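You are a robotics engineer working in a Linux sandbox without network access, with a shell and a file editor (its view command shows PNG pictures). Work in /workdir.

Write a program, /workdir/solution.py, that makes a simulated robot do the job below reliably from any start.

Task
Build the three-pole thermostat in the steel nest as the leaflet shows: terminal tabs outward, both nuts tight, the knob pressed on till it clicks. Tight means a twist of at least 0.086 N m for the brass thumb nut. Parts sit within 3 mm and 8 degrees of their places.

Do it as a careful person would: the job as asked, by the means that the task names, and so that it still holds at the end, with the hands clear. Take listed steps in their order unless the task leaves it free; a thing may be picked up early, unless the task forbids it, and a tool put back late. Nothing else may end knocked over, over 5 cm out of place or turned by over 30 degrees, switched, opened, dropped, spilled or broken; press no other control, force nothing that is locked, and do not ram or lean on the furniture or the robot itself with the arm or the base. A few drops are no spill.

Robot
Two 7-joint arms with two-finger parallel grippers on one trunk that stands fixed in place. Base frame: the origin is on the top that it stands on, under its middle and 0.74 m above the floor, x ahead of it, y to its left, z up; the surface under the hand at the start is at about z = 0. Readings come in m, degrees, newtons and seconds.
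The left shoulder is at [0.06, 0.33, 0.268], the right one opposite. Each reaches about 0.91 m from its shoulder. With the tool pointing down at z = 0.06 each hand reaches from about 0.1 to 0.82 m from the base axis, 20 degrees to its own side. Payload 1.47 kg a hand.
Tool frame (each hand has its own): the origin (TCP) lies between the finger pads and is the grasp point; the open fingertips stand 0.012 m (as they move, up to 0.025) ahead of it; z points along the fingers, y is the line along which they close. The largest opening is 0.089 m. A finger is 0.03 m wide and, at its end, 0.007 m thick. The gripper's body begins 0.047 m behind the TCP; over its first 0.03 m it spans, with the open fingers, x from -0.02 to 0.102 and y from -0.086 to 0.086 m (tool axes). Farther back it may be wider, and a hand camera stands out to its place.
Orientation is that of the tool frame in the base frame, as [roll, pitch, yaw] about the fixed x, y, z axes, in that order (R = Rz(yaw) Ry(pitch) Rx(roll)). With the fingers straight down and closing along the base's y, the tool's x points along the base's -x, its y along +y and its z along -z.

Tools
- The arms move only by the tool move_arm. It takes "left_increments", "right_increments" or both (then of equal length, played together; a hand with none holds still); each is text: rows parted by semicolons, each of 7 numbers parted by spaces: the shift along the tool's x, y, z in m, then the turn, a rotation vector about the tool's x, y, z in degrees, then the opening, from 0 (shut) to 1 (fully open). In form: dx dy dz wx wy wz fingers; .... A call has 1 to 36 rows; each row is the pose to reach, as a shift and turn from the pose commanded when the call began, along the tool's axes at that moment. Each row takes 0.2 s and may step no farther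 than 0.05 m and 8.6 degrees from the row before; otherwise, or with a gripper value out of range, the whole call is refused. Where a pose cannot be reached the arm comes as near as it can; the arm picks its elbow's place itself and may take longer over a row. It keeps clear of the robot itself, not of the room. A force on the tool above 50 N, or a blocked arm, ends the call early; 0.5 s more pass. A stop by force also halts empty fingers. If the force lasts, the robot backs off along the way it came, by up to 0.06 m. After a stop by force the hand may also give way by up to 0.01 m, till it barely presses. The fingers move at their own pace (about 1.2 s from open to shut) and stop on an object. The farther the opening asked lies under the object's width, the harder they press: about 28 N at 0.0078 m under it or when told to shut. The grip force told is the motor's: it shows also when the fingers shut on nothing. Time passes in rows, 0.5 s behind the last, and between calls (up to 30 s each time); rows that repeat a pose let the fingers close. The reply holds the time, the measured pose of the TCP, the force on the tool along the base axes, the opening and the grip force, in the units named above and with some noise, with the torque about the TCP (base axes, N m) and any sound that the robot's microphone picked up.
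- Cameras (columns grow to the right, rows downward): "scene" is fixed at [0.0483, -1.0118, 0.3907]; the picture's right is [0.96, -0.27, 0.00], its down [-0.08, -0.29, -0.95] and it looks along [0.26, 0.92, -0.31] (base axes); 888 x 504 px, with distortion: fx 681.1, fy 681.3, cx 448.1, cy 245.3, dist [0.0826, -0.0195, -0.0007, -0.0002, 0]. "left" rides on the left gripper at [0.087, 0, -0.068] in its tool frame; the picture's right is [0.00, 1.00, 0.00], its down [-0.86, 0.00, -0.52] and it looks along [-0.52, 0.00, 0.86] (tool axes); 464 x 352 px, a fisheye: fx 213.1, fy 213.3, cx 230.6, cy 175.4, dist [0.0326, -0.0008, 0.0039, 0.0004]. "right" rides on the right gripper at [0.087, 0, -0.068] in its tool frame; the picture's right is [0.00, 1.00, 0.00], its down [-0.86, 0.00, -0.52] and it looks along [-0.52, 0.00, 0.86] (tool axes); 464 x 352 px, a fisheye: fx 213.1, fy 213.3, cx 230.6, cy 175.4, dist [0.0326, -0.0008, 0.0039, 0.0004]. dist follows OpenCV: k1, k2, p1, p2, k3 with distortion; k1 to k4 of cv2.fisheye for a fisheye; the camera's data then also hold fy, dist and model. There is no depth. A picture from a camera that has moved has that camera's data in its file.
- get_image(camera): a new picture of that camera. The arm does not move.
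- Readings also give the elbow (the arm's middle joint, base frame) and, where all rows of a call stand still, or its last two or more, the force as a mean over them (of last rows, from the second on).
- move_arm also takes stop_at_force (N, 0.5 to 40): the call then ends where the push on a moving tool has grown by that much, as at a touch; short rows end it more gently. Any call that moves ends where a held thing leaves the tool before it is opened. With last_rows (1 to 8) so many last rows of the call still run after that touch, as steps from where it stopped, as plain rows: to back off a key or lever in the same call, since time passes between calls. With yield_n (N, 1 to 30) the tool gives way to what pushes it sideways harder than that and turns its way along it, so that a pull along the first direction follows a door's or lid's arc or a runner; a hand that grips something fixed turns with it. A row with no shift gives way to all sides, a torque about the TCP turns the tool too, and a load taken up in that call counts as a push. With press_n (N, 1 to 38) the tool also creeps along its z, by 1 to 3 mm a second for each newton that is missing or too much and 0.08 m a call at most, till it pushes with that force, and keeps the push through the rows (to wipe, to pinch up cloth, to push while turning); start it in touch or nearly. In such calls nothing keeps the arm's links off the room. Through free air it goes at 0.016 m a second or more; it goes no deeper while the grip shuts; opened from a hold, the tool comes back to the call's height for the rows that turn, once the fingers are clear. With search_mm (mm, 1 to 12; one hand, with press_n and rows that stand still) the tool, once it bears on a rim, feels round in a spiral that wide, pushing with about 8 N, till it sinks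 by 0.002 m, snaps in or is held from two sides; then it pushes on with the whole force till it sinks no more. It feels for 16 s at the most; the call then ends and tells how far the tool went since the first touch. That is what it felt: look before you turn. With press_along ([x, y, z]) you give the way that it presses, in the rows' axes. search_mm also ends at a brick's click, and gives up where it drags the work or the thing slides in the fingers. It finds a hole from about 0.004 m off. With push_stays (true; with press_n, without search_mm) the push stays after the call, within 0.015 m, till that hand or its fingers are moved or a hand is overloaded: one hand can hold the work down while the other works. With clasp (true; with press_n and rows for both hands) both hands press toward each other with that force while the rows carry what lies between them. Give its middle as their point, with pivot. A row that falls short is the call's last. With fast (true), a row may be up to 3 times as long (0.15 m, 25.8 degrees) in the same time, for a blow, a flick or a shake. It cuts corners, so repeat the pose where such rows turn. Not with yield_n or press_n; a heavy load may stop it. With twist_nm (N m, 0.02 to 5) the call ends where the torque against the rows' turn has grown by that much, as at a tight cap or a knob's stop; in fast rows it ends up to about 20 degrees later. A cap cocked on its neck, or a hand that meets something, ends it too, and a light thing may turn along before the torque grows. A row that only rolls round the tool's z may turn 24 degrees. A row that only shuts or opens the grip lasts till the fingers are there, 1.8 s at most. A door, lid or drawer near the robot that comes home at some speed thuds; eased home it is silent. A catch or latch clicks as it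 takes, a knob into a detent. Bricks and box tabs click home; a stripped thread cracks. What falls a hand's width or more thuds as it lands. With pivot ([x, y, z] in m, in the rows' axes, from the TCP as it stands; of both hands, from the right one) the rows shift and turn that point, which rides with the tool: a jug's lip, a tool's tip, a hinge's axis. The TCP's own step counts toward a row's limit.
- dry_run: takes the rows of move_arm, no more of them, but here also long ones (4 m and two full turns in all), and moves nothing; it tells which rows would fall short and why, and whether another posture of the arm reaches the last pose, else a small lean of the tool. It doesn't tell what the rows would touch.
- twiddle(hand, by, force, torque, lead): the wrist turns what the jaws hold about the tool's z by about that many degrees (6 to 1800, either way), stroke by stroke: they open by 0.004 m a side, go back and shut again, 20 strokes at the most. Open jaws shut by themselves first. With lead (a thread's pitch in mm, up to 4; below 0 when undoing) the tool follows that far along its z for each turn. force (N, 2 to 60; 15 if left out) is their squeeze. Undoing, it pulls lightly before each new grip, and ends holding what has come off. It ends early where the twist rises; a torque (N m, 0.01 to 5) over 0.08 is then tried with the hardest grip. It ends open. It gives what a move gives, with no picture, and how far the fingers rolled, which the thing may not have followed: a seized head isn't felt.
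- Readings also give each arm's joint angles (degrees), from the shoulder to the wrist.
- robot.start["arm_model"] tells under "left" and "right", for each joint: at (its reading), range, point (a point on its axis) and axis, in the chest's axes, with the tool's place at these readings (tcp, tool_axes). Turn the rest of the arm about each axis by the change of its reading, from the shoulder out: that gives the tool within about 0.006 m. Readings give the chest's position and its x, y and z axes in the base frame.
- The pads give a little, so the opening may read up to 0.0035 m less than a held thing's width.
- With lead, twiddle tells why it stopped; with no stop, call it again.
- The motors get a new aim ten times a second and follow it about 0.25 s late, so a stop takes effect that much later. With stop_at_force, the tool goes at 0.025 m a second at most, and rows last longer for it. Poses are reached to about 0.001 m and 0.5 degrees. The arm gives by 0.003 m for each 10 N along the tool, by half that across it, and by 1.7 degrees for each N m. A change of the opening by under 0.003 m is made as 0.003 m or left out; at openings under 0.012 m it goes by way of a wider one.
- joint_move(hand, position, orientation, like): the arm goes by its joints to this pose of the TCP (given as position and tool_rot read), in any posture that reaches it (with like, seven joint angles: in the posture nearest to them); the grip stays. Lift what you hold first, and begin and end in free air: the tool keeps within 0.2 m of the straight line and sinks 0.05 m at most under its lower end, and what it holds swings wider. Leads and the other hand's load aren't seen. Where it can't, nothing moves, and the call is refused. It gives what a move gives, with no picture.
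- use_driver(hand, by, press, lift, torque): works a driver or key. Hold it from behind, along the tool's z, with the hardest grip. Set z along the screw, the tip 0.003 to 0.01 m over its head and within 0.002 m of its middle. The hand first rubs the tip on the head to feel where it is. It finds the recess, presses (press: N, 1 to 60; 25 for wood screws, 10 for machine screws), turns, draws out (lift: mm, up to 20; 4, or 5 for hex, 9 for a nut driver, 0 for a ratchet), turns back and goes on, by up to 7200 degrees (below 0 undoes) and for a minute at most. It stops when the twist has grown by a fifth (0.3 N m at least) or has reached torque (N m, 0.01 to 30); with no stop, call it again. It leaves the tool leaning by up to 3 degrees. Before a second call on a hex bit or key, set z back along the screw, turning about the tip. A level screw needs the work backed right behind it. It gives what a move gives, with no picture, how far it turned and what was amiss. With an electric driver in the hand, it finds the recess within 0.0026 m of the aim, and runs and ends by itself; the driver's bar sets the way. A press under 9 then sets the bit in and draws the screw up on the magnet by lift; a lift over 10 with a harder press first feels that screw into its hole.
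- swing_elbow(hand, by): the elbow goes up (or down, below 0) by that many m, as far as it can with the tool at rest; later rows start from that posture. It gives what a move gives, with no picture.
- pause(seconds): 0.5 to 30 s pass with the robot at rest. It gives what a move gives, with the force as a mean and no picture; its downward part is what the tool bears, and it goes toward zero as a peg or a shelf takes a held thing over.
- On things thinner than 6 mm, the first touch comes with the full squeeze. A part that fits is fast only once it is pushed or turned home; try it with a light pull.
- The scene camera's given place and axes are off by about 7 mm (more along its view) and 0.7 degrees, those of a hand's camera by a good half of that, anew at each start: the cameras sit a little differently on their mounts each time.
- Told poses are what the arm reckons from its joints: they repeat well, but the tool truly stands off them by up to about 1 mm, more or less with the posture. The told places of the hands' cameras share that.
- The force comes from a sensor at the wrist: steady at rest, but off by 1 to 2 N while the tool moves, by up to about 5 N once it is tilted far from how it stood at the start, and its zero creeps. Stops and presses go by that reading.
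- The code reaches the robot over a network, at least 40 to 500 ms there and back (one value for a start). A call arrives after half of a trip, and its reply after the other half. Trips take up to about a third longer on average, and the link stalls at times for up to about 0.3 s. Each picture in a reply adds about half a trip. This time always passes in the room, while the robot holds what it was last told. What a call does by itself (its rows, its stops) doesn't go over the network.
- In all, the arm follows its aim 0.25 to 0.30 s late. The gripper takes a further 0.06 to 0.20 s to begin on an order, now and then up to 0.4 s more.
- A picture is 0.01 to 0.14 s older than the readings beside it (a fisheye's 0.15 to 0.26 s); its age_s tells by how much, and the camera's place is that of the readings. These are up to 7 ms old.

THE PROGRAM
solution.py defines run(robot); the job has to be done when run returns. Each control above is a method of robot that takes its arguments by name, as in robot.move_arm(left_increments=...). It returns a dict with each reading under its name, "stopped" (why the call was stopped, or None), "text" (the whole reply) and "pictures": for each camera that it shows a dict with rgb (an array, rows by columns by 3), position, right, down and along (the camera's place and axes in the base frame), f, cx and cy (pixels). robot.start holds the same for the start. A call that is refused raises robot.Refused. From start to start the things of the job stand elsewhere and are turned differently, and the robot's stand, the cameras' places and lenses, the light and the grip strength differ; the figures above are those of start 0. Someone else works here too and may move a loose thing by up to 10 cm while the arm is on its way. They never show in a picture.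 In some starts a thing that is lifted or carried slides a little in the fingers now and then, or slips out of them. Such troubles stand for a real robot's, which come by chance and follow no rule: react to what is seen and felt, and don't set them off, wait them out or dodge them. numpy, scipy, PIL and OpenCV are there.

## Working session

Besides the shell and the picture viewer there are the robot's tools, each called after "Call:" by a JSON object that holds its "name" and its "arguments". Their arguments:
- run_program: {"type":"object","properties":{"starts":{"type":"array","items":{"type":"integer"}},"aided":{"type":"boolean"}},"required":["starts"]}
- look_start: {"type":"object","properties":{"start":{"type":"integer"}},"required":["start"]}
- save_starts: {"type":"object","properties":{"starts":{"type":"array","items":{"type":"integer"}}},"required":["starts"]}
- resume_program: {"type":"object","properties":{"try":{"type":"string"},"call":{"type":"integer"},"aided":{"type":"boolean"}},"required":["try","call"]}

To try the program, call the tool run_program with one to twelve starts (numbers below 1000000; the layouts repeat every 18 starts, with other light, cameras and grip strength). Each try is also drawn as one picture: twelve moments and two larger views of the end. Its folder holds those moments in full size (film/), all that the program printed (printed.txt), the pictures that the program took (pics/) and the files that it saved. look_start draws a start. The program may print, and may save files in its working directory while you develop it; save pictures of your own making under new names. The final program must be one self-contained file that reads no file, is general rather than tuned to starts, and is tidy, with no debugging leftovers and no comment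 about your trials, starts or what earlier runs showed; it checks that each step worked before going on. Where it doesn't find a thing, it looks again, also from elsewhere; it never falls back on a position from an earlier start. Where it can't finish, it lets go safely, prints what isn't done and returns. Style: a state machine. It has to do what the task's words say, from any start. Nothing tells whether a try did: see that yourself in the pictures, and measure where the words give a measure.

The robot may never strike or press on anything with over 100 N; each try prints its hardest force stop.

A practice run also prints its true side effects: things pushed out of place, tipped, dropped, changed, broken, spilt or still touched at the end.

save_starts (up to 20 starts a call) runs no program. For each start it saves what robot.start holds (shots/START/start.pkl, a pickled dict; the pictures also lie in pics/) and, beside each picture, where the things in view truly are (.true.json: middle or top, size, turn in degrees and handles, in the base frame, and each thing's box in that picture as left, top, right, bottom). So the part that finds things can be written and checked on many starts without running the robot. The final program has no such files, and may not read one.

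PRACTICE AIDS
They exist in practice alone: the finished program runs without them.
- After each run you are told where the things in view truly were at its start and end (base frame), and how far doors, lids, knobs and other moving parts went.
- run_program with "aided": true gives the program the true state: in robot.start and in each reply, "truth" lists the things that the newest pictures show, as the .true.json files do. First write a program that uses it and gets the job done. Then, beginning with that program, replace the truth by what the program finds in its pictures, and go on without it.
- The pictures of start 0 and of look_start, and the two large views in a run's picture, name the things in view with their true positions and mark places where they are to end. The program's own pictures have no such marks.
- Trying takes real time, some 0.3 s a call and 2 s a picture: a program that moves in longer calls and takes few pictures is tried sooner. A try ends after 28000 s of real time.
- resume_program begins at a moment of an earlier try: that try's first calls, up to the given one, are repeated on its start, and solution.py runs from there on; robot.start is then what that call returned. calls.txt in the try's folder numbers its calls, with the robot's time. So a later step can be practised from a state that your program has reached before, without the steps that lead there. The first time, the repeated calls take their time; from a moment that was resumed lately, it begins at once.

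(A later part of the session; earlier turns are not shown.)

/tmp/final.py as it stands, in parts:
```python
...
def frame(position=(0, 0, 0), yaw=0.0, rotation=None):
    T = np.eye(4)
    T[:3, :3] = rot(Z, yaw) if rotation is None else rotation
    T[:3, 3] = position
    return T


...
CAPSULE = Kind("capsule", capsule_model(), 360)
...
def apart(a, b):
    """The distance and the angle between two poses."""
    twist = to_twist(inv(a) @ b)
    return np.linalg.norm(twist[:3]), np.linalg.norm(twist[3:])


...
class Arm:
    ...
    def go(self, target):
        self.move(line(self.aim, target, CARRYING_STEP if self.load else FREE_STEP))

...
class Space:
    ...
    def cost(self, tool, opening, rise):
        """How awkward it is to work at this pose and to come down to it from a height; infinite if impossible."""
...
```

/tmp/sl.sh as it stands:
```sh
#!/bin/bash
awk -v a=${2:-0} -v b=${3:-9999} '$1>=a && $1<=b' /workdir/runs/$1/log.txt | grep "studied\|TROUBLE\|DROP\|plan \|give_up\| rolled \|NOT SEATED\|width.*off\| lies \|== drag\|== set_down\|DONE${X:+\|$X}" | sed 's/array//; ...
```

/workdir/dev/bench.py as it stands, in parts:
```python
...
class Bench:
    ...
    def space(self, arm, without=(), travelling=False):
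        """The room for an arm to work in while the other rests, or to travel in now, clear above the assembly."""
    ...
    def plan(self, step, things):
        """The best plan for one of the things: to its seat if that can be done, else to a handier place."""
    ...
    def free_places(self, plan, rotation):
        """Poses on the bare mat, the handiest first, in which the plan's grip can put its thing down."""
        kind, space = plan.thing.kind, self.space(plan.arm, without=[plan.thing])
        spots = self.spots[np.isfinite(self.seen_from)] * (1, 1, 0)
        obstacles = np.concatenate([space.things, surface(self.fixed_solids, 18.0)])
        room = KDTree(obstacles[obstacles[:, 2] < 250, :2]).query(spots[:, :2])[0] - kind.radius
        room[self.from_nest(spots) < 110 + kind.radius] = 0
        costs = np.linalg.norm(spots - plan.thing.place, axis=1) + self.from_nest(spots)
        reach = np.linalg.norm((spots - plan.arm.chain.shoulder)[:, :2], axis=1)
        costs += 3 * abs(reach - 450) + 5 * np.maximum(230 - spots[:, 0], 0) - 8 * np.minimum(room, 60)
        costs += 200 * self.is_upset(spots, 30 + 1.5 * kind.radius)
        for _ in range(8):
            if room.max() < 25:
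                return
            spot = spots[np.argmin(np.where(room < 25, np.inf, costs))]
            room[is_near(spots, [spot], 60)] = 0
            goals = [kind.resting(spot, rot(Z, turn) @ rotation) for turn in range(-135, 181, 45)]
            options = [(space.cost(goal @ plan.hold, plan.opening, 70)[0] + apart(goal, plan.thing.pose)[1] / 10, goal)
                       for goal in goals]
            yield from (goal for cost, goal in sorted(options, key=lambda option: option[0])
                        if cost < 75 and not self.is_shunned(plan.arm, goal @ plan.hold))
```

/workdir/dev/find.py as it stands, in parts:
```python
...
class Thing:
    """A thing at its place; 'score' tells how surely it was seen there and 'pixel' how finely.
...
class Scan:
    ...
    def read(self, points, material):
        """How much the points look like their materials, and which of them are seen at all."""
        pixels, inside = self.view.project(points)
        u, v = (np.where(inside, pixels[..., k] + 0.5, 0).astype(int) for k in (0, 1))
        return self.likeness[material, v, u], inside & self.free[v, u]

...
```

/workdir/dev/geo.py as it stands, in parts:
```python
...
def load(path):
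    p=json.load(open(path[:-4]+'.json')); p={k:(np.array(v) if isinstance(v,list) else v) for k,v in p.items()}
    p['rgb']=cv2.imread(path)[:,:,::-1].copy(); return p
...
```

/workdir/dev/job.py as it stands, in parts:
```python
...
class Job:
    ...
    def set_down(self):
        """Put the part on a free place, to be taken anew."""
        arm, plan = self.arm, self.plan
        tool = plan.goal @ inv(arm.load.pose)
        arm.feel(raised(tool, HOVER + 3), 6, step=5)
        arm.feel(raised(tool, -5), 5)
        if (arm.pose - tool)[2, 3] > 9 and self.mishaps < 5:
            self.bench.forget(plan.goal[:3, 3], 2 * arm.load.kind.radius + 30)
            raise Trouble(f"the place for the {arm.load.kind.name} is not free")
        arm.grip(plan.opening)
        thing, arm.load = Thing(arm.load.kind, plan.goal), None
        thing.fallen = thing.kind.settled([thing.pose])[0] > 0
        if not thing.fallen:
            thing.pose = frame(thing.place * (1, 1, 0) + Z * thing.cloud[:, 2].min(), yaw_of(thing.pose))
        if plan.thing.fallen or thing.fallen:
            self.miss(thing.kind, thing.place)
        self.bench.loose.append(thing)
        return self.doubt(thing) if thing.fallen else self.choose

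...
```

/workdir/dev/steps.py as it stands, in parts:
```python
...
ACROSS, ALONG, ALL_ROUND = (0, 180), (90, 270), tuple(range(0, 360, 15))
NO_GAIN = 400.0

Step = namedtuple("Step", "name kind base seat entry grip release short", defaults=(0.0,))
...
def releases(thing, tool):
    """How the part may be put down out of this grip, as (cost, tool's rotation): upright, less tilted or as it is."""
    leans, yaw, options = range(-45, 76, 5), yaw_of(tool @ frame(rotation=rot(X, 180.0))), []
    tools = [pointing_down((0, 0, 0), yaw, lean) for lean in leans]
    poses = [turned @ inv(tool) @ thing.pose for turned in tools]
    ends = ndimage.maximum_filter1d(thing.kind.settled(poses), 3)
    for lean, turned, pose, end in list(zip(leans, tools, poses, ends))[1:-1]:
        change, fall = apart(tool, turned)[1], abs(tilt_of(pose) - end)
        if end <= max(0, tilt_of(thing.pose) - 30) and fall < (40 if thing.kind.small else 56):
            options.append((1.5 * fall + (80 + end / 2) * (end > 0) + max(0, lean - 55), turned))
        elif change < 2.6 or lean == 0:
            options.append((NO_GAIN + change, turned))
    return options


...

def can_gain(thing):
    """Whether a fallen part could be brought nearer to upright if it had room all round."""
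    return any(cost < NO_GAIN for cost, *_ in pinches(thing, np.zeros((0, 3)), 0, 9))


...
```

Call:
{"name": "run_program", "arguments": {"starts": [1,3,4,5,7,10,12,14], "aided": true}}

```text
start 1: the program ran to its end; ended at 2570 s after 769 calls; force stops 0; side effects: none; picture: runs/053_start1/film.png
truly, at the start (base frame, m): ceramic switch body middle [0.42, 0.32, 0.036], turned 54.0 degrees; brass terminal middle [0.183, 0.194, 0.013], turned -78.0 degrees; brass terminal middle [0.195, 0.151, 0.013], turned -73.0 degrees; brass terminal middle [0.207, 0.108, 0.013], turned -68.0 degrees; brass terminal middle [0.227, 0.206, 0.013], turned -78.0 degrees; brass terminal middle [0.239, 0.163, 0.013], turned -73.0 degrees; brass terminal middle [0.251, 0.121, 0.013], turned -68.0 degrees; contact bridge middle [0.384, 0.157, 0.02], turned -75.0 degrees; contact bridge middle [0.394, 0.114, 0.02], turned -79.0 degrees; contact bridge middle [0.403, 0.071, 0.02], turned -83.0 degrees; pusher yoke middle [0.387, -0.336, 0.005], turned -133.0 degrees; sensor capsule middle [0.159, -0.082, 0.008], turned -39.0 degrees; spindle bracket middle [0.38, -0.23, 0.016], turned 155.0 degrees; brass thumb nut middle [0.264, -0.116, 0.005], turned 66.0 degrees; brass thumb nut middle [0.182, -0.259, 0.005], turned 15.0 degrees; dial knob middle [0.353, -0.135, 0.01], turned -6.0 degrees
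truly, at the end (base frame, m): ceramic switch body middle [0.494, 0.315, 0.036], turned 59.0 degrees; brass terminal middle [0.183, 0.194, 0.013], turned -78.0 degrees; brass terminal middle [0.195, 0.151, 0.013], turned -73.0 degrees; brass terminal middle [0.207, 0.108, 0.013], turned -68.0 degrees; brass terminal middle [0.227, 0.206, 0.013], turned -78.0 degrees; brass terminal middle [0.239, 0.163, 0.013], turned -73.0 degrees; brass terminal middle [0.251, 0.121, 0.013], turned -68.0 degrees; contact bridge middle [0.384, 0.157, 0.02], turned -75.0 degrees; contact bridge middle [0.394, 0.114, 0.02], turned -79.0 degrees; contact bridge middle [0.403, 0.071, 0.02], turned -83.0 degrees; pusher yoke middle [0.441, -0.259, 0.005], turned -174.0 degrees; sensor capsule middle [0.169, -0.125, 0.008], turned -93.0 degrees; spindle bracket middle [0.497, 0.467, 0.016], turned -147.0 degrees; brass thumb nut middle [0.228, -0.042, 0.005], turned 89.0 degrees; brass thumb nut middle [0.182, -0.259, 0.005], turned 15.0 degrees; dial knob middle [0.353, -0.135, 0.01], turned -6.0 degrees
gave up on capsule
stress test over

start 3: the program ran to its end; ended at 1158 s after 480 calls; force stops 0; side effects: none; picture: runs/053_start3/film.png
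truly, at the start (base frame, m): ceramic switch body middle [0.839, -0.09, 0.036], turned 129.0 degrees; brass terminal middle [0.643, 0.054, 0.013], turned 166.0 degrees; brass terminal middle [0.6, 0.061, 0.013], turned 171.0 degrees; brass terminal middle [0.556, 0.069, 0.013], turned 176.0 degrees; brass terminal middle [0.635, 0.008, 0.013], turned 166.0 degrees; brass terminal middle [0.592, 0.016, 0.013], turned 171.0 degrees; brass terminal middle [0.548, 0.024, 0.013], turned 176.0 degrees; contact bridge middle [0.598, -0.128, 0.02], turned -147.0 degrees; contact bridge middle [0.56, -0.15, 0.02], turned -151.0 degrees; contact bridge middle [0.522, -0.172, 0.02], turned -155.0 degrees; pusher yoke middle [0.323, 0.164, 0.005], turned -68.0 degrees; sensor capsule middle [0.262, -0.113, 0.008], turned 92.0 degrees; spindle bracket middle [0.245, 0.0, 0.016], turned 6.0 degrees; brass thumb nut middle [0.135, 0.068, 0.005], turned 117.0 degrees; brass thumb nut middle [0.078, -0.217, 0.005], turned -53.0 degrees; dial knob middle [0.158, 0.237, 0.01], turned -149.0 degrees
truly, at the end (base frame, m): ceramic switch body middle [0.27, 0.116, 0.036], turned -147.0 degrees; brass terminal middle [0.643, 0.054, 0.013], turned 166.0 degrees; brass terminal middle [0.6, 0.061, 0.013], turned 171.0 degrees; brass terminal middle [0.556, 0.069, 0.013], turned 176.0 degrees; brass terminal middle [0.635, 0.008, 0.013], turned 166.0 degrees; brass terminal middle [0.592, 0.016, 0.013], turned 171.0 degrees; brass terminal middle [0.548, 0.024, 0.013], turned 176.0 degrees; contact bridge middle [0.598, -0.128, 0.02], turned -147.0 degrees; contact bridge middle [0.56, -0.15, 0.02], turned -151.0 degrees; contact bridge middle [0.522, -0.172, 0.02], turned -155.0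 degrees; pusher yoke middle [0.448, 0.179, 0.005], turned 55.0 degrees; sensor capsule middle [0.335, -0.175, 0.008], turned 105.0 degrees; spindle bracket middle [0.271, -0.02, 0.016], turned -10.0 degrees; brass thumb nut middle [0.135, 0.068, 0.005], turned 117.0 degrees; brass thumb nut middle [0.078, -0.217, 0.005], turned -53.0 degrees; dial knob middle [0.158, 0.237, 0.01], turned -149.0 degrees
set_down: the place for the bracket is not free
set_down: the place for the bracket is not free
set_down: the place for the bracket is not free
set_down: the place for the bracket is not free
set_down: the place for the bracket is not free
stress test over

start 4: the program ran to its end; ended at 1164 s after 447 calls; force stops 0; side effects: none; picture: runs/053_start4/film.png
truly, at the start (base frame, m): ceramic switch body middle [0.5, 0.165, 0.036], turned -30.0 degrees; brass terminal middle [0.318, 0.08, 0.013], turned -110.0 degrees; brass terminal middle [0.305, 0.037, 0.013], turned -105.0 degrees; brass terminal middle [0.293, -0.005, 0.013], turned -100.0 degrees; brass terminal middle [0.362, 0.067, 0.013], turned -110.0 degrees; brass terminal middle [0.35, 0.025, 0.013], turned -105.0 degrees; brass terminal middle [0.337, -0.018, 0.013], turned -100.0 degrees; contact bridge middle [0.484, -0.022, 0.02], turned -80.0 degrees; contact bridge middle [0.489, -0.066, 0.02], turned -84.0 degrees; contact bridge middle [0.494, -0.11, 0.02], turned -88.0 degrees; pusher yoke middle [0.466, -0.432, 0.005], turned -156.0 degrees; sensor capsule middle [0.405, -0.316, 0.008], turned 103.0 degrees; spindle bracket middle [0.233, -0.218, 0.016], turned 103.0 degrees; brass thumb nut middle [0.656, -0.473, 0.005], turned 172.0 degrees; brass thumb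 nut middle [0.218, -0.341, 0.005], turned -149.0 degrees; dial knob middle [0.517, -0.241, 0.01], turned -172.0 degrees
truly, at the end (base frame, m): ceramic switch body middle [0.179, 0.122, 0.036], turned -2.0 degrees; brass terminal middle [0.318, 0.08, 0.013], turned -110.0 degrees; brass terminal middle [0.305, 0.037, 0.013], turned -105.0 degrees; brass terminal middle [0.293, -0.005, 0.013], turned -100.0 degrees; brass terminal middle [0.362, 0.068, 0.013], turned -110.0 degrees; brass terminal middle [0.35, 0.025, 0.013], turned -105.0 degrees; brass terminal middle [0.337, -0.018, 0.013], turned -100.0 degrees; contact bridge middle [0.484, -0.022, 0.02], turned -80.0 degrees; contact bridge middle [0.489, -0.066, 0.02], turned -84.0 degrees; contact bridge middle [0.494, -0.11, 0.02], turned -88.0 degrees; pusher yoke middle [0.415, -0.598, 0.005], turned 108.0 degrees; sensor capsule middle [0.405, -0.319, 0.008], turned 101.0 degrees; spindle bracket middle [0.23, -0.163, 0.016], turned 100.0 degrees; brass thumb nut middle [0.656, -0.473, 0.005], turned 172.0 degrees; brass thumb nut middle [0.218, -0.341, 0.005], turned -149.0 degrees; dial knob middle [0.517, -0.241, 0.01], turned -172.0 degrees
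carry: stopped in row 6 (left hand): the held thing left the tool; the commanded pose is now the measured one
carry: stopped in row 8 (left hand): the held thing left the tool; the commanded pose is now the measured one
carry: stopped in row 6 (right hand): the held thing left the tool; the commanded pose is now the measured one
stress test over

start 5: the program crashed; ended at 3617 s after 975 calls; force stops 0; side effects: none; picture: runs/053_start5/film.png
truly, at the start (base frame, m): ceramic switch body middle [0.157, -0.187, 0.036], turned 30.0 degrees; brass terminal middle [0.267, -0.093, 0.013], turned 1.0 degrees; brass terminal middle [0.311, -0.089, 0.013], turned 6.0 degrees; brass terminal middle [0.356, -0.085, 0.013], turned 11.0 degrees; brass terminal middle [0.263, -0.047, 0.013], turned 1.0 degrees; brass terminal middle [0.307, -0.043, 0.013], turned 6.0 degrees; brass terminal middle [0.351, -0.039, 0.013], turned 11.0 degrees; contact bridge middle [0.249, 0.144, 0.02], turned 30.0 degrees; contact bridge middle [0.288, 0.165, 0.02], turned 26.0 degrees; contact bridge middle [0.327, 0.185, 0.02], turned 22.0 degrees; pusher yoke middle [0.455, 0.124, 0.005], turned 65.0 degrees; sensor capsule middle [0.54, -0.114, 0.008], turned -56.0 degrees; spindle bracket middle [0.79, 0.02, 0.016], turned 52.0 degrees; brass thumb nut middle [0.79, -0.087, 0.005], turned -128.0 degrees; brass thumb nut middle [0.599, 0.034, 0.005], turned -89.0 degrees; dial knob middle [0.697, -0.135, 0.01], turned -13.0 degrees
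truly, at the end (base frame, m): ceramic switch body middle [0.157, -0.187, 0.036], turned 30.0 degrees; brass terminal middle [0.267, -0.093, 0.013], turned 1.0 degrees; brass terminal middle [0.311, -0.089, 0.013], turned 6.0 degrees; brass terminal middle [0.356, -0.085, 0.013], turned 11.0 degrees; brass terminal middle [0.263, -0.047, 0.013], turned 1.0 degrees; brass terminal middle [0.307, -0.043, 0.013], turned 6.0 degrees; brass terminal middle [0.351, -0.039, 0.013], turned 11.0 degrees; contact bridge middle [0.249, 0.144, 0.02], turned 30.0 degrees; contact bridge middle [0.288, 0.165, 0.02], turned 26.0 degrees; contact bridge middle [0.327, 0.185, 0.02], turned 22.0 degrees; pusher yoke middle [0.455, 0.124, 0.005], turned 65.0 degrees; sensor capsule middle [0.5, -0.212, 0.008], turned -19.0 degrees; spindle bracket middle [0.496, -0.376, 0.016], turned 130.0 degrees; brass thumb nut middle [0.79, -0.087, 0.005], turned -128.0 degrees; brass thumb nut middle [0.599, 0.034, 0.005], turned -89.0 degrees; dial knob middle [0.697, -0.135, 0.01], turned -13.0 degrees
gave up on capsule
set_down: the place for the bracket is not free
set_down: the place for the bracket is not free
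Traceback (most recent call last):
  File "solution.py", line 2503, in run
    job.run(job.orient)
    ~~~~~~~^^^^^^^^^^^^
  File "solution.py", line 2027, in run
    state = state()
  File "solution.py", line 2152, in approach
    self.bring(arm, drawn_back(tool, rise), plan.opening)
    ~~~~~~~~~~^^^^^^^^^^^^^^^^^^^^^^^^^^^^^^^^^^^^^^^^^^^
  File "solution.py", line 2047, in bring
    self.bench.space(arm, travelling=True).travel(goal, opening)
    ~~~~~~~~~~~~~~~~~~~~~~~~~~~~~~~~~~~~~~~~~~~~~^^^^^^^^^^^^^^^
  File "solution.py", line 1377, in travel
    arm.move([T for a, b in zip([arm.aim, *stops], stops) for T in line(a, b, LONGEST_STEP)])
    ~~~~~~~~^^^^^^^^^^^^^^^^^^^^^^^^^^^^^^^^^^^^^^^^^^^^^^^^^^^^^^^^^^^^^^^^^^^^^^^^^^^^^^^^^
  File "solution.py", line 1115, in move
    stopped = self.follow(poses + poses[-1:] * 2)
  File "solution.py", line 1094, in follow
    stopped = self.link.call("move_arm", **{f"{self.name}_increments": text}, **options)
  File "solution.py", line 1021, in call
    log_call(self, control, arguments)  #dev
    ~~~~~~~~^^^^^^^^^^^^^^^^^^^^^^^^^^
  File "solution.py", line 176, in log_call
    guard()
    ~~~~~^^
  File "solution.py", line 174, in guard
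    if DEV['file'] is not None and (time.time()-DEV['t0']>DEV.get('most',2700) or time.process_time()-DEV.get("cpu",0)>400): raise RuntimeError('practice time guard')
                                                                                                                             ^^^^^^^^^^^^^^^^^^^^^^^^^^^^^^^^^^^^^^^^^
RuntimeError: practice time guard

start 7: the program ran to its end; ended at 1370 s after 509 calls; force stops 0; side effects: none; picture: runs/053_start7/film.png
truly, at the start (base frame, m): ceramic switch body middle [0.269, 0.3, 0.036], turned -129.0 degrees; brass terminal middle [0.209, 0.113, 0.013], turned -94.0 degrees; brass terminal middle [0.209, 0.069, 0.013], turned -89.0 degrees; brass terminal middle [0.209, 0.024, 0.013], turned -84.0 degrees; brass terminal middle [0.255, 0.114, 0.013], turned -94.0 degrees; brass terminal middle [0.255, 0.069, 0.013], turned -89.0 degrees; brass terminal middle [0.255, 0.025, 0.013], turned -84.0 degrees; contact bridge middle [0.435, 0.144, 0.02], turned -112.0 degrees; contact bridge middle [0.416, 0.104, 0.02], turned -116.0 degrees; contact bridge middle [0.397, 0.064, 0.02], turned -120.0 degrees; pusher yoke middle [0.198, -0.129, 0.005], turned 25.0 degrees; sensor capsule middle [0.446, -0.113, 0.008], turned -22.0 degrees; spindle bracket middle [0.292, -0.257, 0.016], turned 87.0 degrees; brass thumb nut middle [0.305, -0.416, 0.005], turned 156.0 degrees; brass thumb nut middle [0.447, -0.429, 0.005], turned -69.0 degrees; dial knob middle [0.386, -0.277, 0.01], turned -109.0 degrees
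truly, at the end (base frame, m): ceramic switch body middle [0.261, 0.206, 0.036], turned -46.0 degrees; brass terminal middle [0.209, 0.113, 0.013], turned -94.0 degrees; brass terminal middle [0.209, 0.069, 0.013], turned -89.0 degrees; brass terminal middle [0.209, 0.024, 0.013], turned -84.0 degrees; brass terminal middle [0.255, 0.113, 0.013], turned -94.0 degrees; brass terminal middle [0.255, 0.069, 0.013], turned -89.0 degrees; brass terminal middle [0.255, 0.024, 0.013], turned -84.0 degrees; contact bridge middle [0.435, 0.144, 0.02], turned -112.0 degrees; contact bridge middle [0.416, 0.104, 0.02], turned -116.0 degrees; contact bridge middle [0.397, 0.064, 0.02], turned -120.0 degrees; pusher yoke middle [0.218, -0.123, 0.005], turned 1.0 degrees; sensor capsule middle [0.413, -0.238, 0.008], turned -69.0 degrees; spindle bracket middle [0.532, -0.335, 0.016], turned 4.0 degrees; brass thumb nut middle [0.305, -0.416, 0.005], turned 156.0 degrees; brass thumb nut middle [0.447, -0.429, 0.005], turned -69.0 degrees; dial knob middle [0.377, -0.29, 0.01], turned -104.0 degrees
grasp: the fingers did not get hold of the body
stress test over

start 10: the program ran to its end; ended at 1795 s after 589 calls; force stops 0; side effects: none; picture: runs/053_start10/film.png
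truly, at the start (base frame, m): ceramic switch body middle [0.261, 0.398, 0.036], turned 5.0 degrees; brass terminal middle [0.187, 0.227, 0.013], turned -124.0 degrees; brass terminal middle [0.164, 0.189, 0.013], turned -119.0 degrees; brass terminal middle [0.142, 0.15, 0.013], turned -114.0 degrees; brass terminal middle [0.226, 0.204, 0.013], turned -124.0 degrees; brass terminal middle [0.204, 0.165, 0.013], turned -119.0 degrees; brass terminal middle [0.182, 0.127, 0.013], turned -114.0 degrees; contact bridge middle [0.406, 0.295, 0.02], turned -86.0 degrees; contact bridge middle [0.406, 0.251, 0.02], turned -90.0 degrees; contact bridge middle [0.407, 0.207, 0.02], turned -94.0 degrees; pusher yoke middle [0.411, 0.066, 0.005], turned 161.0 degrees; sensor capsule middle [0.346, -0.15, 0.008], turned -18.0 degrees; spindle bracket middle [0.267, -0.444, 0.016], turned 98.0 degrees; brass thumb nut middle [0.363, -0.259, 0.005], turned -142.0 degrees; brass thumb nut middle [0.447, -0.159, 0.005], turned -44.0 degrees; dial knob middle [0.214, -0.201, 0.01], turned 20.0 degrees
truly, at the end (base frame, m): 
gave up on bracket
carry: stopped in row 5 (left hand): the held thing left the tool; the commanded pose is now the measured one
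stress test over

start 12: the program ran to its end; ended at 2373 s after 755 calls; force stops 0; side effects: none; picture: runs/053_start12/film.png
truly, at the start (base frame, m): ceramic switch body middle [0.472, 0.012, 0.036], turned 59.0 degrees; brass terminal middle [0.141, 0.13, 0.013], turned -93.0 degrees; brass terminal middle [0.142, 0.086, 0.013], turned -88.0 degrees; brass terminal middle [0.143, 0.041, 0.013], turned -83.0 degrees; brass terminal middle [0.187, 0.131, 0.013], turned -93.0 degrees; brass terminal middle [0.188, 0.087, 0.013], turned -88.0 degrees; brass terminal middle [0.189, 0.042, 0.013], turned -83.0 degrees; contact bridge middle [0.313, 0.258, 0.02], turned -67.0 degrees; contact bridge middle [0.328, 0.217, 0.02], turned -71.0 degrees; contact bridge middle [0.343, 0.176, 0.02], turned -75.0 degrees; pusher yoke middle [0.419, -0.237, 0.005], turned -173.0 degrees; sensor capsule middle [0.452, -0.126, 0.008], turned -87.0 degrees; spindle bracket middle [0.25, -0.301, 0.016], turned 156.0 degrees; brass thumb nut middle [0.299, -0.134, 0.005], turned 139.0 degrees; brass thumb nut middle [0.062, -0.155, 0.005], turned -123.0 degrees; dial knob middle [0.23, -0.216, 0.01], turned -100.0 degrees
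truly, at the end (base frame, m): ceramic switch body middle [0.466, -0.01, 0.036], turned 31.0 degrees; brass terminal middle [0.141, 0.13, 0.013], turned -93.0 degrees; brass terminal middle [0.142, 0.086, 0.013], turned -88.0 degrees; brass terminal middle [0.143, 0.041, 0.013], turned -83.0 degrees; brass terminal middle [0.187, 0.131, 0.013], turned -93.0 degrees; brass terminal middle [0.188, 0.087, 0.013], turned -88.0 degrees; brass terminal middle [0.189, 0.042, 0.013], turned -83.0 degrees; contact bridge middle [0.313, 0.258, 0.02], turned -67.0 degrees; contact bridge middle [0.328, 0.217, 0.02], turned -71.0 degrees; contact bridge middle [0.343, 0.176, 0.02], turned -75.0 degrees; pusher yoke middle [0.456, -0.395, 0.005], turned -132.0 degrees; sensor capsule middle [0.472, -0.123, 0.008], turned -26.0 degrees; spindle bracket middle [0.505, -0.265, 0.016], turned 153.0 degrees; brass thumb nut middle [0.299, -0.134, 0.005], turned 139.0 degrees; dial knob middle [0.23, -0.216, 0.01], turned -100.0 degrees; bridge tray middle [0.328, 0.217, 0.007], turned -70.0 degrees
carry: stopped in row 6 (right hand): the held thing left the tool; the commanded pose is now the measured one
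gave up on capsule
stress test over

start 14: the program ran to its end; ended at 1282 s after 462 calls; force stops 0; side effects: none; picture: runs/053_start14/film.png
truly, at the start (base frame, m): ceramic switch body middle [0.09, 0.184, 0.036], turned -30.0 degrees; brass terminal middle [0.224, 0.181, 0.013], turned -94.0 degrees; brass terminal middle [0.224, 0.136, 0.013], turned -89.0 degrees; brass terminal middle [0.224, 0.092, 0.013], turned -84.0 degrees; brass terminal middle [0.27, 0.181, 0.013], turned -94.0 degrees; brass terminal middle [0.27, 0.136, 0.013], turned -89.0 degrees; brass terminal middle [0.27, 0.092, 0.013], turned -84.0 degrees; contact bridge middle [0.397, 0.219, 0.02], turned -86.0 degrees; contact bridge middle [0.397, 0.175, 0.02], turned -90.0 degrees; contact bridge middle [0.398, 0.131, 0.02], turned -94.0 degrees; pusher yoke middle [0.254, -0.484, 0.005], turned -19.0 degrees; sensor capsule middle [0.166, -0.19, 0.008], turned 50.0 degrees; spindle bracket middle [0.385, -0.046, 0.016], turned -18.0 degrees; brass thumb nut middle [0.337, -0.219, 0.005], turned 100.0 degrees; brass thumb nut middle [0.359, -0.288, 0.005], turned 46.0 degrees; dial knob middle [0.464, -0.458, 0.01], turned -122.0 degrees
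truly, at the end (base frame, m): ceramic switch body middle [0.597, -0.405, 0.036], turned 10.0 degrees; brass terminal middle [0.224, 0.181, 0.013], turned -94.0 degrees; brass terminal middle [0.224, 0.136, 0.013], turned -89.0 degrees; brass terminal middle [0.224, 0.092, 0.013], turned -84.0 degrees; brass terminal middle [0.27, 0.181, 0.013], turned -94.0 degrees; brass terminal middle [0.27, 0.136, 0.013], turned -89.0 degrees; brass terminal middle [0.27, 0.092, 0.013], turned -84.0 degrees; contact bridge middle [0.397, 0.219, 0.02], turned -86.0 degrees; contact bridge middle [0.397, 0.175, 0.02], turned -90.0 degrees; contact bridge middle [0.398, 0.131, 0.02], turned -94.0 degrees; pusher yoke middle [0.406, -0.543, 0.005], turned -53.0 degrees; sensor capsule middle [0.166, -0.061, 0.008], turned 42.0 degrees; spindle bracket middle [0.516, 0.356, 0.016], turned -79.0 degrees; brass thumb nut middle [0.337, -0.219, 0.005], turned 100.0 degrees; brass thumb nut middle [0.359, -0.288, 0.005], turned 46.0 degrees; dial knob middle [0.464, -0.458, 0.01], turned -122.0 degrees
carry: stopped in row 6 (left hand): the held thing left the tool; the commanded pose is now the measured one
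carry: stopped in row 6 (right hand): the held thing left the tool; the commanded pose is now the measured one
stress test over
```

```bash
cd /workdir/runs; for s in 1 5 12; do echo "--- $s"; g=$(grep -n " give_up capsule {" 053_start$s/log.txt | head -1 | cut -d: -f1); d=$(head -$g 053_start$s/log.txt | grep -n DROPPING | tail -1 | cut -d: -f1); a=$(sed -n ${d}p 053_start$s/log.txt | awk '{print $1}'); b=$(sed -n ${g}p 053_start$s/log.txt | awk '{print $1}'); X="suspects \[\[" /tmp/sl.sh 053_start$s $a $b | grep -v "^[0-9]* ~" | cut -c1-125 | awk 'NR<=9 || /give_up/'; done
```

```text
--- 1
109 DROPPING capsule mid [193.1 -99.2 131.2 ]
115 suspects [[354.0, -133.0, -1.0], [229.0, -127.0, -1.0]]
115 plan left caps(230,-128,53|0.66) (32.4, 8.5, 0.0, 0.0) 46.4 cost 24.6 0 [331.1 -49.8 56.0 -0. -0. -90.0] leans 0.0 0.00
127 studied [ 229.0 -126.3 0. ] 3 ('caps(228,-126,-118|0.83)', 173.0
127 plan left caps*(228,-126,-118|0.83) (32.1) 41.1 cost 432.7 None [ 171.2 -124.4 16.6 -79.1 157.5 -8.9 ] leans -0.0 -0.00
129 lies [-0.0 -0.2 0. 0. -0. 0.3] 0.8 375
133 width 32.70
136 == set_down capsule
148 studied [ 172.0 -124.9 0. ] 3 ('caps(172,-125,52|0.74)', 7.0
402 == give_up capsule
402 give_up capsule {'recover': 1, 'survey': 1, 'choose': 21, 'approach': 21, 'inspect': 12, 'grasp': 12, 'carry': 12, 'set_d
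--- 5
69 DROPPING capsule mid [ 528.5 -118.4 148.6]
75 suspects [[446.0, -174.0, -1.0], [407.0, -142.0, -1.0], [506.0, -20.0, 8.0]]
83 studied [506.1 -19.6 7.5] 3 ('brac(554,-58,-5|0.09)', 53.0
83 plan right caps(447,-172,-180|0.67) (32.4, 8.5, 0.0, 0.0) 46.4 cost 38.6 0 [499.4 30.8 56.0 -0. -0. -0.0] leans 0.0 -0.00
97 studied [ 447.3 -171.4 0. ] 3 ('caps(447,-172,4|0.87)', 173.0
97 plan right caps*(447,-172,4|0.87) (32.1) 41.1 cost 430.6 None [ 493.9 -219.3 16.6 -173.0 11.6 0.3] leans 0.0 0.00
99 lies [ 0.0 -0.0 0. 0. -0. -0.1] 0.8 453
103 width 31.90
106 == set_down capsule
496 == give_up capsule
496 give_up capsule {'recover': 1, 'survey': 1, 'choose': 22, 'inspect': 21, 'approach': 21, 'grasp': 19, 'carry': 19, 'set_d
--- 12
45 DROPPING capsule mid [ 449.3 -125.5 154.8]
51 suspects [[406.0, -91.0, -1.0]]
51 plan right caps(407,-93,171|0.63) (32.4, 8.5, 0.0, 0.0) 46.4 cost 18.8 0 [330.5 -49.6 56.0 -0. 0. -89.9 ] leans -0.0 0.00
65 studied [407.4 -93.7 0. ] 3 ('caps(409,-94,-174|0.87)', 168.0
65 plan right caps*(409,-94,-174|0.87) (32.1) 41.1 cost 469.4 None [ 485.8 -132.2 16.3 178.4 -23.9 -0. ] leans 0.0 -0.00
67 lies [ 0.0 -0.1 0. 0. 0. -0.0] 0.8 404
71 width 31.40
74 == set_down capsule
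86 studied [ 485.8 -132.2 0. ] 3 ('caps(486,-134,-14|0.85)', 173.0
458 == give_up capsule
458 give_up capsule {'recover': 2, 'survey': 2, 'choose': 21, 'approach': 21, 'inspect': 19, 'grasp': 18, 'carry': 18, 'set_d
```

```bash
cd /workdir/dev; grep -n "def capsule_model" -A14 parts.py; grep -n "def hand_volume" -A14 parts.py; grep -n "def pointing_down" -A6 kin.py; grep -n "def drawn_back" -A4 *.py | head -8; cat tstudy.py | head -45; ls ../runs/053_start5/*inspect.pkl | head -8
```

```text
53:def capsule_model():
54-    return [disc("steel", 32.1, (4, 13.3), fillet=0.5), disc("brass", 8, (13.3, 16.3), fillet=0.5),
55-            disc("unknown", 15, (0, 4)), ring("copper", 93.8, 2.6, (0, 0, 7.2)),
56-            rod("copper", 4.6, (-25.3, 50.6, 8), (25, 50.6, 8), 0.5), rod("copper", 1.8, (0.7, 16, 6), (3, 45, 6))]
57-
58-
59-def bracket_model():
60-    return [box("steel", span(86), span(39.6), (6, 8), 0.3), disc("brass", 12.8, (8, 14)),
61-            disc("brass", 6.1, (14, 31.5), fillet=0.5), *(hole(5.9, 8, 35 * x) for x in SIDES),
62-            *(box("unknown", span(85.8), (18 * y, 19.7 * y), (0, 6)) for y in SIDES)]
63-
64-
65-def nut_model():
66-    return [disc("brass", 15.3, (0, 9.8), fillet=0.3), hole(5.7, 9.8)]
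67-
95:def hand_volume(opening):
96-    """The room that the gripper and its camera take up, in the tool's frame."""
97-    end, y, reach = fingertip(opening) - 1, opening / 2, max(opening / 2 + 42, 58)
98-    layers = ((16.5, 7.2, 0), (8.8, 14, 8.6), (12, 24, 22), (17.5, reach - y, 33))
99-    fingers = [box("finger", span(2 * x), (s * y, s * (y + thick)), (-48, end - back))
100-               for x, thick, back in layers for s in SIDES]
101-    return fingers + [box("finger", span(40), span(2 * reach), (-77, -47)),
102-                      box("finger", (20, 104), span(36), (-125, -47)),
103-                      box("finger", span(80), span(124), (-150, -77)), disc("finger", 96, (-250, -150))]
104-
105-
106-def mast_model():
107-    """The camera mast between the arms."""
108-    return [disc("unknown", 96, (0, 50)), box("unknown", (-110, 58), span(64), (60, 115)),
109-            rod("unknown", 46, (0, 0, 100), (-130, 0, 800))]
70:def pointing_down(position, yaw, lean=0.0):
71-    """Tool pose with the camera on the side 'yaw'; a lean swings the fingertips to that side."""
72-    return frame(position, rotation=rot(Z, yaw) @ rot(X, 180.0) @ rot(Y, lean))
73-
74-
75-class Chain:
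76-    """Forward and inverse kinematics of one arm."""
kin.py:65:def drawn_back(tool, distance):
kin.py-66-    """The tool's pose moved upward in the plane of its pads."""
kin.py-67-    return frame(distance * unit(Z - tool[2, 1] * tool[:3, 1])) @ tool
kin.py-68-
kin.py-69-
from tstate import *
from multiprocessing import Pool
import re,os
PLAN=os.environ.get('PLAN')
def cases(run):
    out=[]
    for f in sorted(glob.glob(f'/workdir/runs/{run}_start*/log.txt')):
        pics=[]; kind=None
        for l in open(f):
            m=re.search(r'== (\w+) (.*)',l)
            if m:
                if m.group(1)=='inspect': pics=[]
                name=m.group(2).strip(); kind=[s.kind.name for s in STEPS if s.name==name]
            m=re.search(r'picture (\S+)',l)
            if m: pics.append(m.group(1))
            m=re.search(r'studied \[(.*?)\] (\d) (.*)',l)
            if m and int(m.group(2)): out.append((f.split('/')[3],int(l.split()[0]),np.array(m.group(1).split(),float),pics[-int(m.group(2)):],kind[0],m.group(3)[:36]))
    return out
def truth_near(d,pics,spot):
    T={}
    for p in pics:
        for t in restore(f'/workdir/runs/{d}/{p}.pkl').truth or []: T[t['name'],tuple(np.round(t['centre'],2))]=t
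    return [(t['name'].split()[-1][:4],(np.array(t['centre'])*1000).round().astype(int).tolist(),t.get('tilt',0)) for t in T.values() if np.linalg.norm(np.array(t['centre'][:2])*1000-spot[:2])<70 and t['name'].split()[-1] in('body','yoke','capsule','bracket','nut','knob')]
def work(c):
    d,call,spot,pics,kind,old=c; n=int(d.split('start')[1]); j,b=state(n,f'{d}/{pics[-1]}')
    views=[restore(f'/workdir/runs/{d}/{p}.pkl') for p in pics]; t0=time.time()
    b.furniture=views[-1].furniture; before=list(b.loose); b.upset(KINDS[kind],spot)
    b.study(spot,KINDS[kind],views); new=[t for t in b.loose if t not in before]
    txt='%s %d %s %s old %s NEW %s true %s %.0fs'%(d[9:],call,pics[0][:3],spot.round().astype(int).tolist(),old,[(t.kind.name[:4],t.middle.round().astype(int).tolist(),round(tilt_of(t.pose)),round(t.score,2)) for t in new],truth_near(d,pics,spot),time.time()-t0)
    if new and PLAN: t0=time.time(); b.furniture_cloud=surface(b.furniture,18.0); txt=txt.split(' old ')[0]+' NEW'+txt.split(' NEW')[1].split(' true')[0]+' PLAN %s %.0fs'%(tell(b.plan(step_for(new[0].kind),new)),time.time()-t0)
    ims=[overlay(w,new[0].solids if new else placed([box('mat',span(90),span(90),(0,1))],frame(spot)),solids_of(b.assembly),200) for w in views]
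    while len(ims)<3: ims.append(np.zeros_like(ims[0]))
    cv2.putText(ims[0],'%s/%d'%(d[9:],call),(2,12),0,0.45,(255,255,255),1)
    return txt.replace("'",""),ims
if __name__=='__main__':
    cv2.setNumThreads(1); cs=cases(sys.argv[1])
    if len(sys.argv)==2:
        for c in cs: print(('%s %d %s %s %s %s %s'%(c[0][9:],c[1],c[3][0][:3],c[2].round().astype(int).tolist(),c[4][:4],c[5][:30],truth_near(c[0],c[3],c[2]))).replace("'",""))
    else:
        cs=[c for c in cs if '%s/%d'%(c[0][9:],c[1]) in sys.argv[2:] or c[0][9:] in sys.argv[2:]]; R=[]
        with Pool(2) as p:
            for t,ims in p.imap(work,cs): print(t,flush=True); R+=ims
        cv2.imwrite('/tmp/o.png',grid(R,6))
../runs/053_start5/012_inspect.pkl
../runs/053_start5/013_inspect.pkl
../runs/053_start5/014_inspect.pkl
../runs/053_start5/017_inspect.pkl
../runs/053_start5/018_inspect.pkl
../runs/053_start5/019_inspect.pkl
../runs/053_start5/021_inspect.pkl
../runs/053_start5/022_inspect.pkl
```

```bash
cd /workdir/dev; python - <<'EOF'
s=open('steps.py').read()
s=s.replace("NO_GAIN = 400.0\n","NO_GAIN, DRAW_OUT = 400.0, 60.0\n")
s=s.replace("""    for lean, turned, pose, end in list(zip(leans, tools, poses, ends))[1:-1]:
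""","""    farthest = 40 if thing.kind.small else 75 if thing.kind is CAPSULE else 56
    for lean, turned, pose, end in list(zip(leans, tools, poses, ends))[1:-1]:
""")
s=s.replace("fall < (40 if thing.kind.small else 56):","fall < farthest:")
s=s.replace('''def can_gain(thing):''','''def way_out(kind, tool):
    """The tool's poses as it leaves a part. Leaning fingers would lift the capsule by its coil, so they draw out."""
    return [tool, tool @ frame(-DRAW_OUT * Z)] if kind is CAPSULE else [tool]


def can_gain(thing):''')
open('steps.py','w').write(s)
s=open('bench.py').read()
old=s[s.index("            options = [(space.cost(goal @ plan.hold, plan.opening, 70)[0]"):s.index("            yield from (goal for cost, goal in sorted(options")]
s=s.replace(old,"""            options = [(max(space.cost(tool, plan.opening, 70)[0] for tool in way_out(kind, goal @ plan.hold))
                        + apart(goal, plan.thing.pose)[1] / 10, goal) for goal in goals]
""")
open('bench.py','w').write(s)
s=open('job.py').read()
s=s.replace("""        thing, arm.load = Thing(arm.load.kind, plan.goal), None
""","""        thing, arm.load = Thing(arm.load.kind, plan.goal), None
        arm.go(way_out(thing.kind, arm.aim)[-1])
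""")
open('job.py','w').write(s)
EOF
cat tstate.py; grep -n "def tell" -A8 *.py | head -12; PLAN=1 OMP_NUM_THREADS=1 python tstudy.py 053 1/127 5/97 12/65 12/86 1/148 2>&1 | cut -c1-330
cd ../runs; s=10; g=$(grep -n " give_up bracket {" 053_start$s/log.txt | head -1 | cut -d: -f1); d=$(head -$g 053_start$s/log.txt | grep -n DROPPING | tail -1 | cut -d: -f1); a=$(sed -n ${d}p 053_start$s/log.txt | awk '{print $1}'); b=$(sed -n ${g}p 053_start$s/log.txt | awk '{print $1}'); X="suspects \[\[" /tmp/sl.sh 053_start$s $a $b | grep -v "^[0-9]* ~" | cut -c1-125 | awk 'NR<=12 || /give_up/'
```

```text
from fake import *
def state(n,path):
    DEV['save']=False; r=Fake(n%18); r.swings=0; r.width=0; j=Test(r); j.n=n%18; j.notes=[]; DEV['job']=j; j.orient(); b=j.bench
    v=restore('/workdir/runs/%s.pkl'%path); b.loose=v.loose; b.assembly=v.assembly; return j,b
lean=lambda T: np.degrees(np.arctan2(T[2,0],-T[2,2]))
def tell(plan): return plan and '%s%.0f w%s %.0f>%.0f t%.0f goal %s y%.0f'%(plan.arm.name[0],plan.cost,plan.grip and plan.grip.width,lean(plan.thing.pose@plan.hold),lean(plan.goal@plan.hold),tilt_of(plan.goal),plan.goal[:2,3].round(),yaw_of(plan.goal))
tstate.py:6:def tell(plan): return plan and '%s%.0f w%s %.0f>%.0f t%.0f goal %s y%.0f'%(plan.arm.name[0],plan.cost,plan.grip and plan.grip.width,lean(plan.thing.pose@plan.hold),lean(plan.goal@plan.hold),tilt_of(plan.goal),plan.goal[:2,3].round(),yaw_of(plan.goal))
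1 127 025 [229, -126, 0] NEW [(caps, [229, -127, 7], 173, 0.85)] PLAN l196 w32.1 -30>70 t73 goal [ 179. -123.] y105 4s
1 148 029 [172, -125, 0] NEW [(caps, [172, -125, 7], 7, 0.74)] PLAN l45 w32.1 -0>5 t2 goal [ 172. -125.] y52 11s
12 65 012 [407, -94, 0] NEW [(caps, [407, -93, 11], 168, 0.87)] PLAN l197 w32.1 -30>70 t72 goal [487. 195.] y-42 4s
12 86 016 [486, -132, 0] NEW [(caps, [486, -133, 8], 173, 0.85)] PLAN r185 w32.1 -30>70 t73 goal [ 489. -378.] y31 4s
5 97 021 [447, -171, 0] NEW [(caps, [447, -172, 8], 173, 0.87)] PLAN r184 w32.1 -30>70 t73 goal [ 499. -184.] y49 4s
177 DROPPING bracket mid [ 426.4 -205.1 158.2]
183 plan right brac(427,-187,25|0.87) (40, 2, 0.0, -0.0) 54 cost 8.0 180 [330.4 0.0 68.0 0. 0. 90.0] leans -0.0 -0.00
194 studied [ 425.7 -186.4 0. ] 3 ('brac(426,-185,26|0.83)', 15.0
194 plan right brac*(426,-185,26|0.83) (39.6) 48.6 cost 54.6 None [ 449.4 -155.7 0.1 0.1 -0.1 70.8] leans 0.0 0.00
197 lies [-0.4 -0.2 0. 0. -0. -0.1] 0.9 240
201 width 39.90
204 == set_down bracket
207 plan right brac(449,-156,71|1.00) (40, 2, 0.0, -0.0) 54 cost 8.7 180 [330.4 0.0 68.0 0. 0. 90.0] leans 0.0 0.00
219 studied [ 451.2 -152.6 0. ] 3 ('brac(450,-155,71|0.91)', 0.0
219 plan right brac*(450,-155,71|0.91) (39.6) 48.6 cost 25.0 None [ 449.4 -155.7 0.0 -0.0 -0.1 71.1] leans -0.0 -0.00
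222 lies [-0.2 0.3 0. 0. -0. -0.1] 0.9 242
226 width 39.90
448 == give_up bracket
448 give_up bracket {'recover': 1, 'survey': 1, 'choose': 21, 'approach': 21, 'inspect': 10, 'grasp': 10, 'carry': 10, 'set_d
```

```bash
cd /workdir; cp old/final049.py solution.py; wc -l solution.py dev/*.py; ls; ls old
```

```text
  2367 solution.py
   216 dev/arm.py
    27 dev/base.py
    40 dev/base2.py
   486 dev/bench.py
    34 dev/build.py
    19 dev/dbg.py
    45 dev/devlog.py
    28 dev/dropdata.py
   120 dev/exp1.py
    24 dev/exp2.py
    23 dev/exp3.py
    48 dev/exph.py
    31 dev/f1.py
    38 dev/f2.py
    49 dev/f3.py
    43 dev/f4.py
    15 dev/f5.py
    53 dev/fake.py
   331 dev/find.py
    81 dev/fitgeo.py
    38 dev/geo.py
   470 dev/job.py
   141 dev/kin.py
    15 dev/kinds.py
    15 dev/mont.py
   126 dev/parts.py
   179 dev/space.py
   125 dev/steps.py
    25 dev/tany.py
    31 dev/tbig.py
    17 dev/tdet.py
    46 dev/tools.py
    20 dev/tori.py
    20 dev/tpatch.py
     8 dev/tpinch.py
    37 dev/tright.py
    15 dev/truth.py
     6 dev/tstate.py
    40 dev/tstray.py
    43 dev/tstudy.py
   310 dev/vis.py
    36 dev/xbig.py
    56 dev/xdrop.py
    26 dev/xelb.py
    33 dev/xknob.py
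    39 dev/xmid.py
    39 dev/xnut.py
    42 dev/xrec.py
    29 dev/xself.py
     6 dev/xshort.py
    14 dev/xstart.py
    44 dev/xtop.py
  6209 total
dev
old
pics
runs
shots
solution.py
start0
final049.py
sol018.py
v017
v021
v024
v027
v029
v031
v040
v044
v045
v047
v049
```

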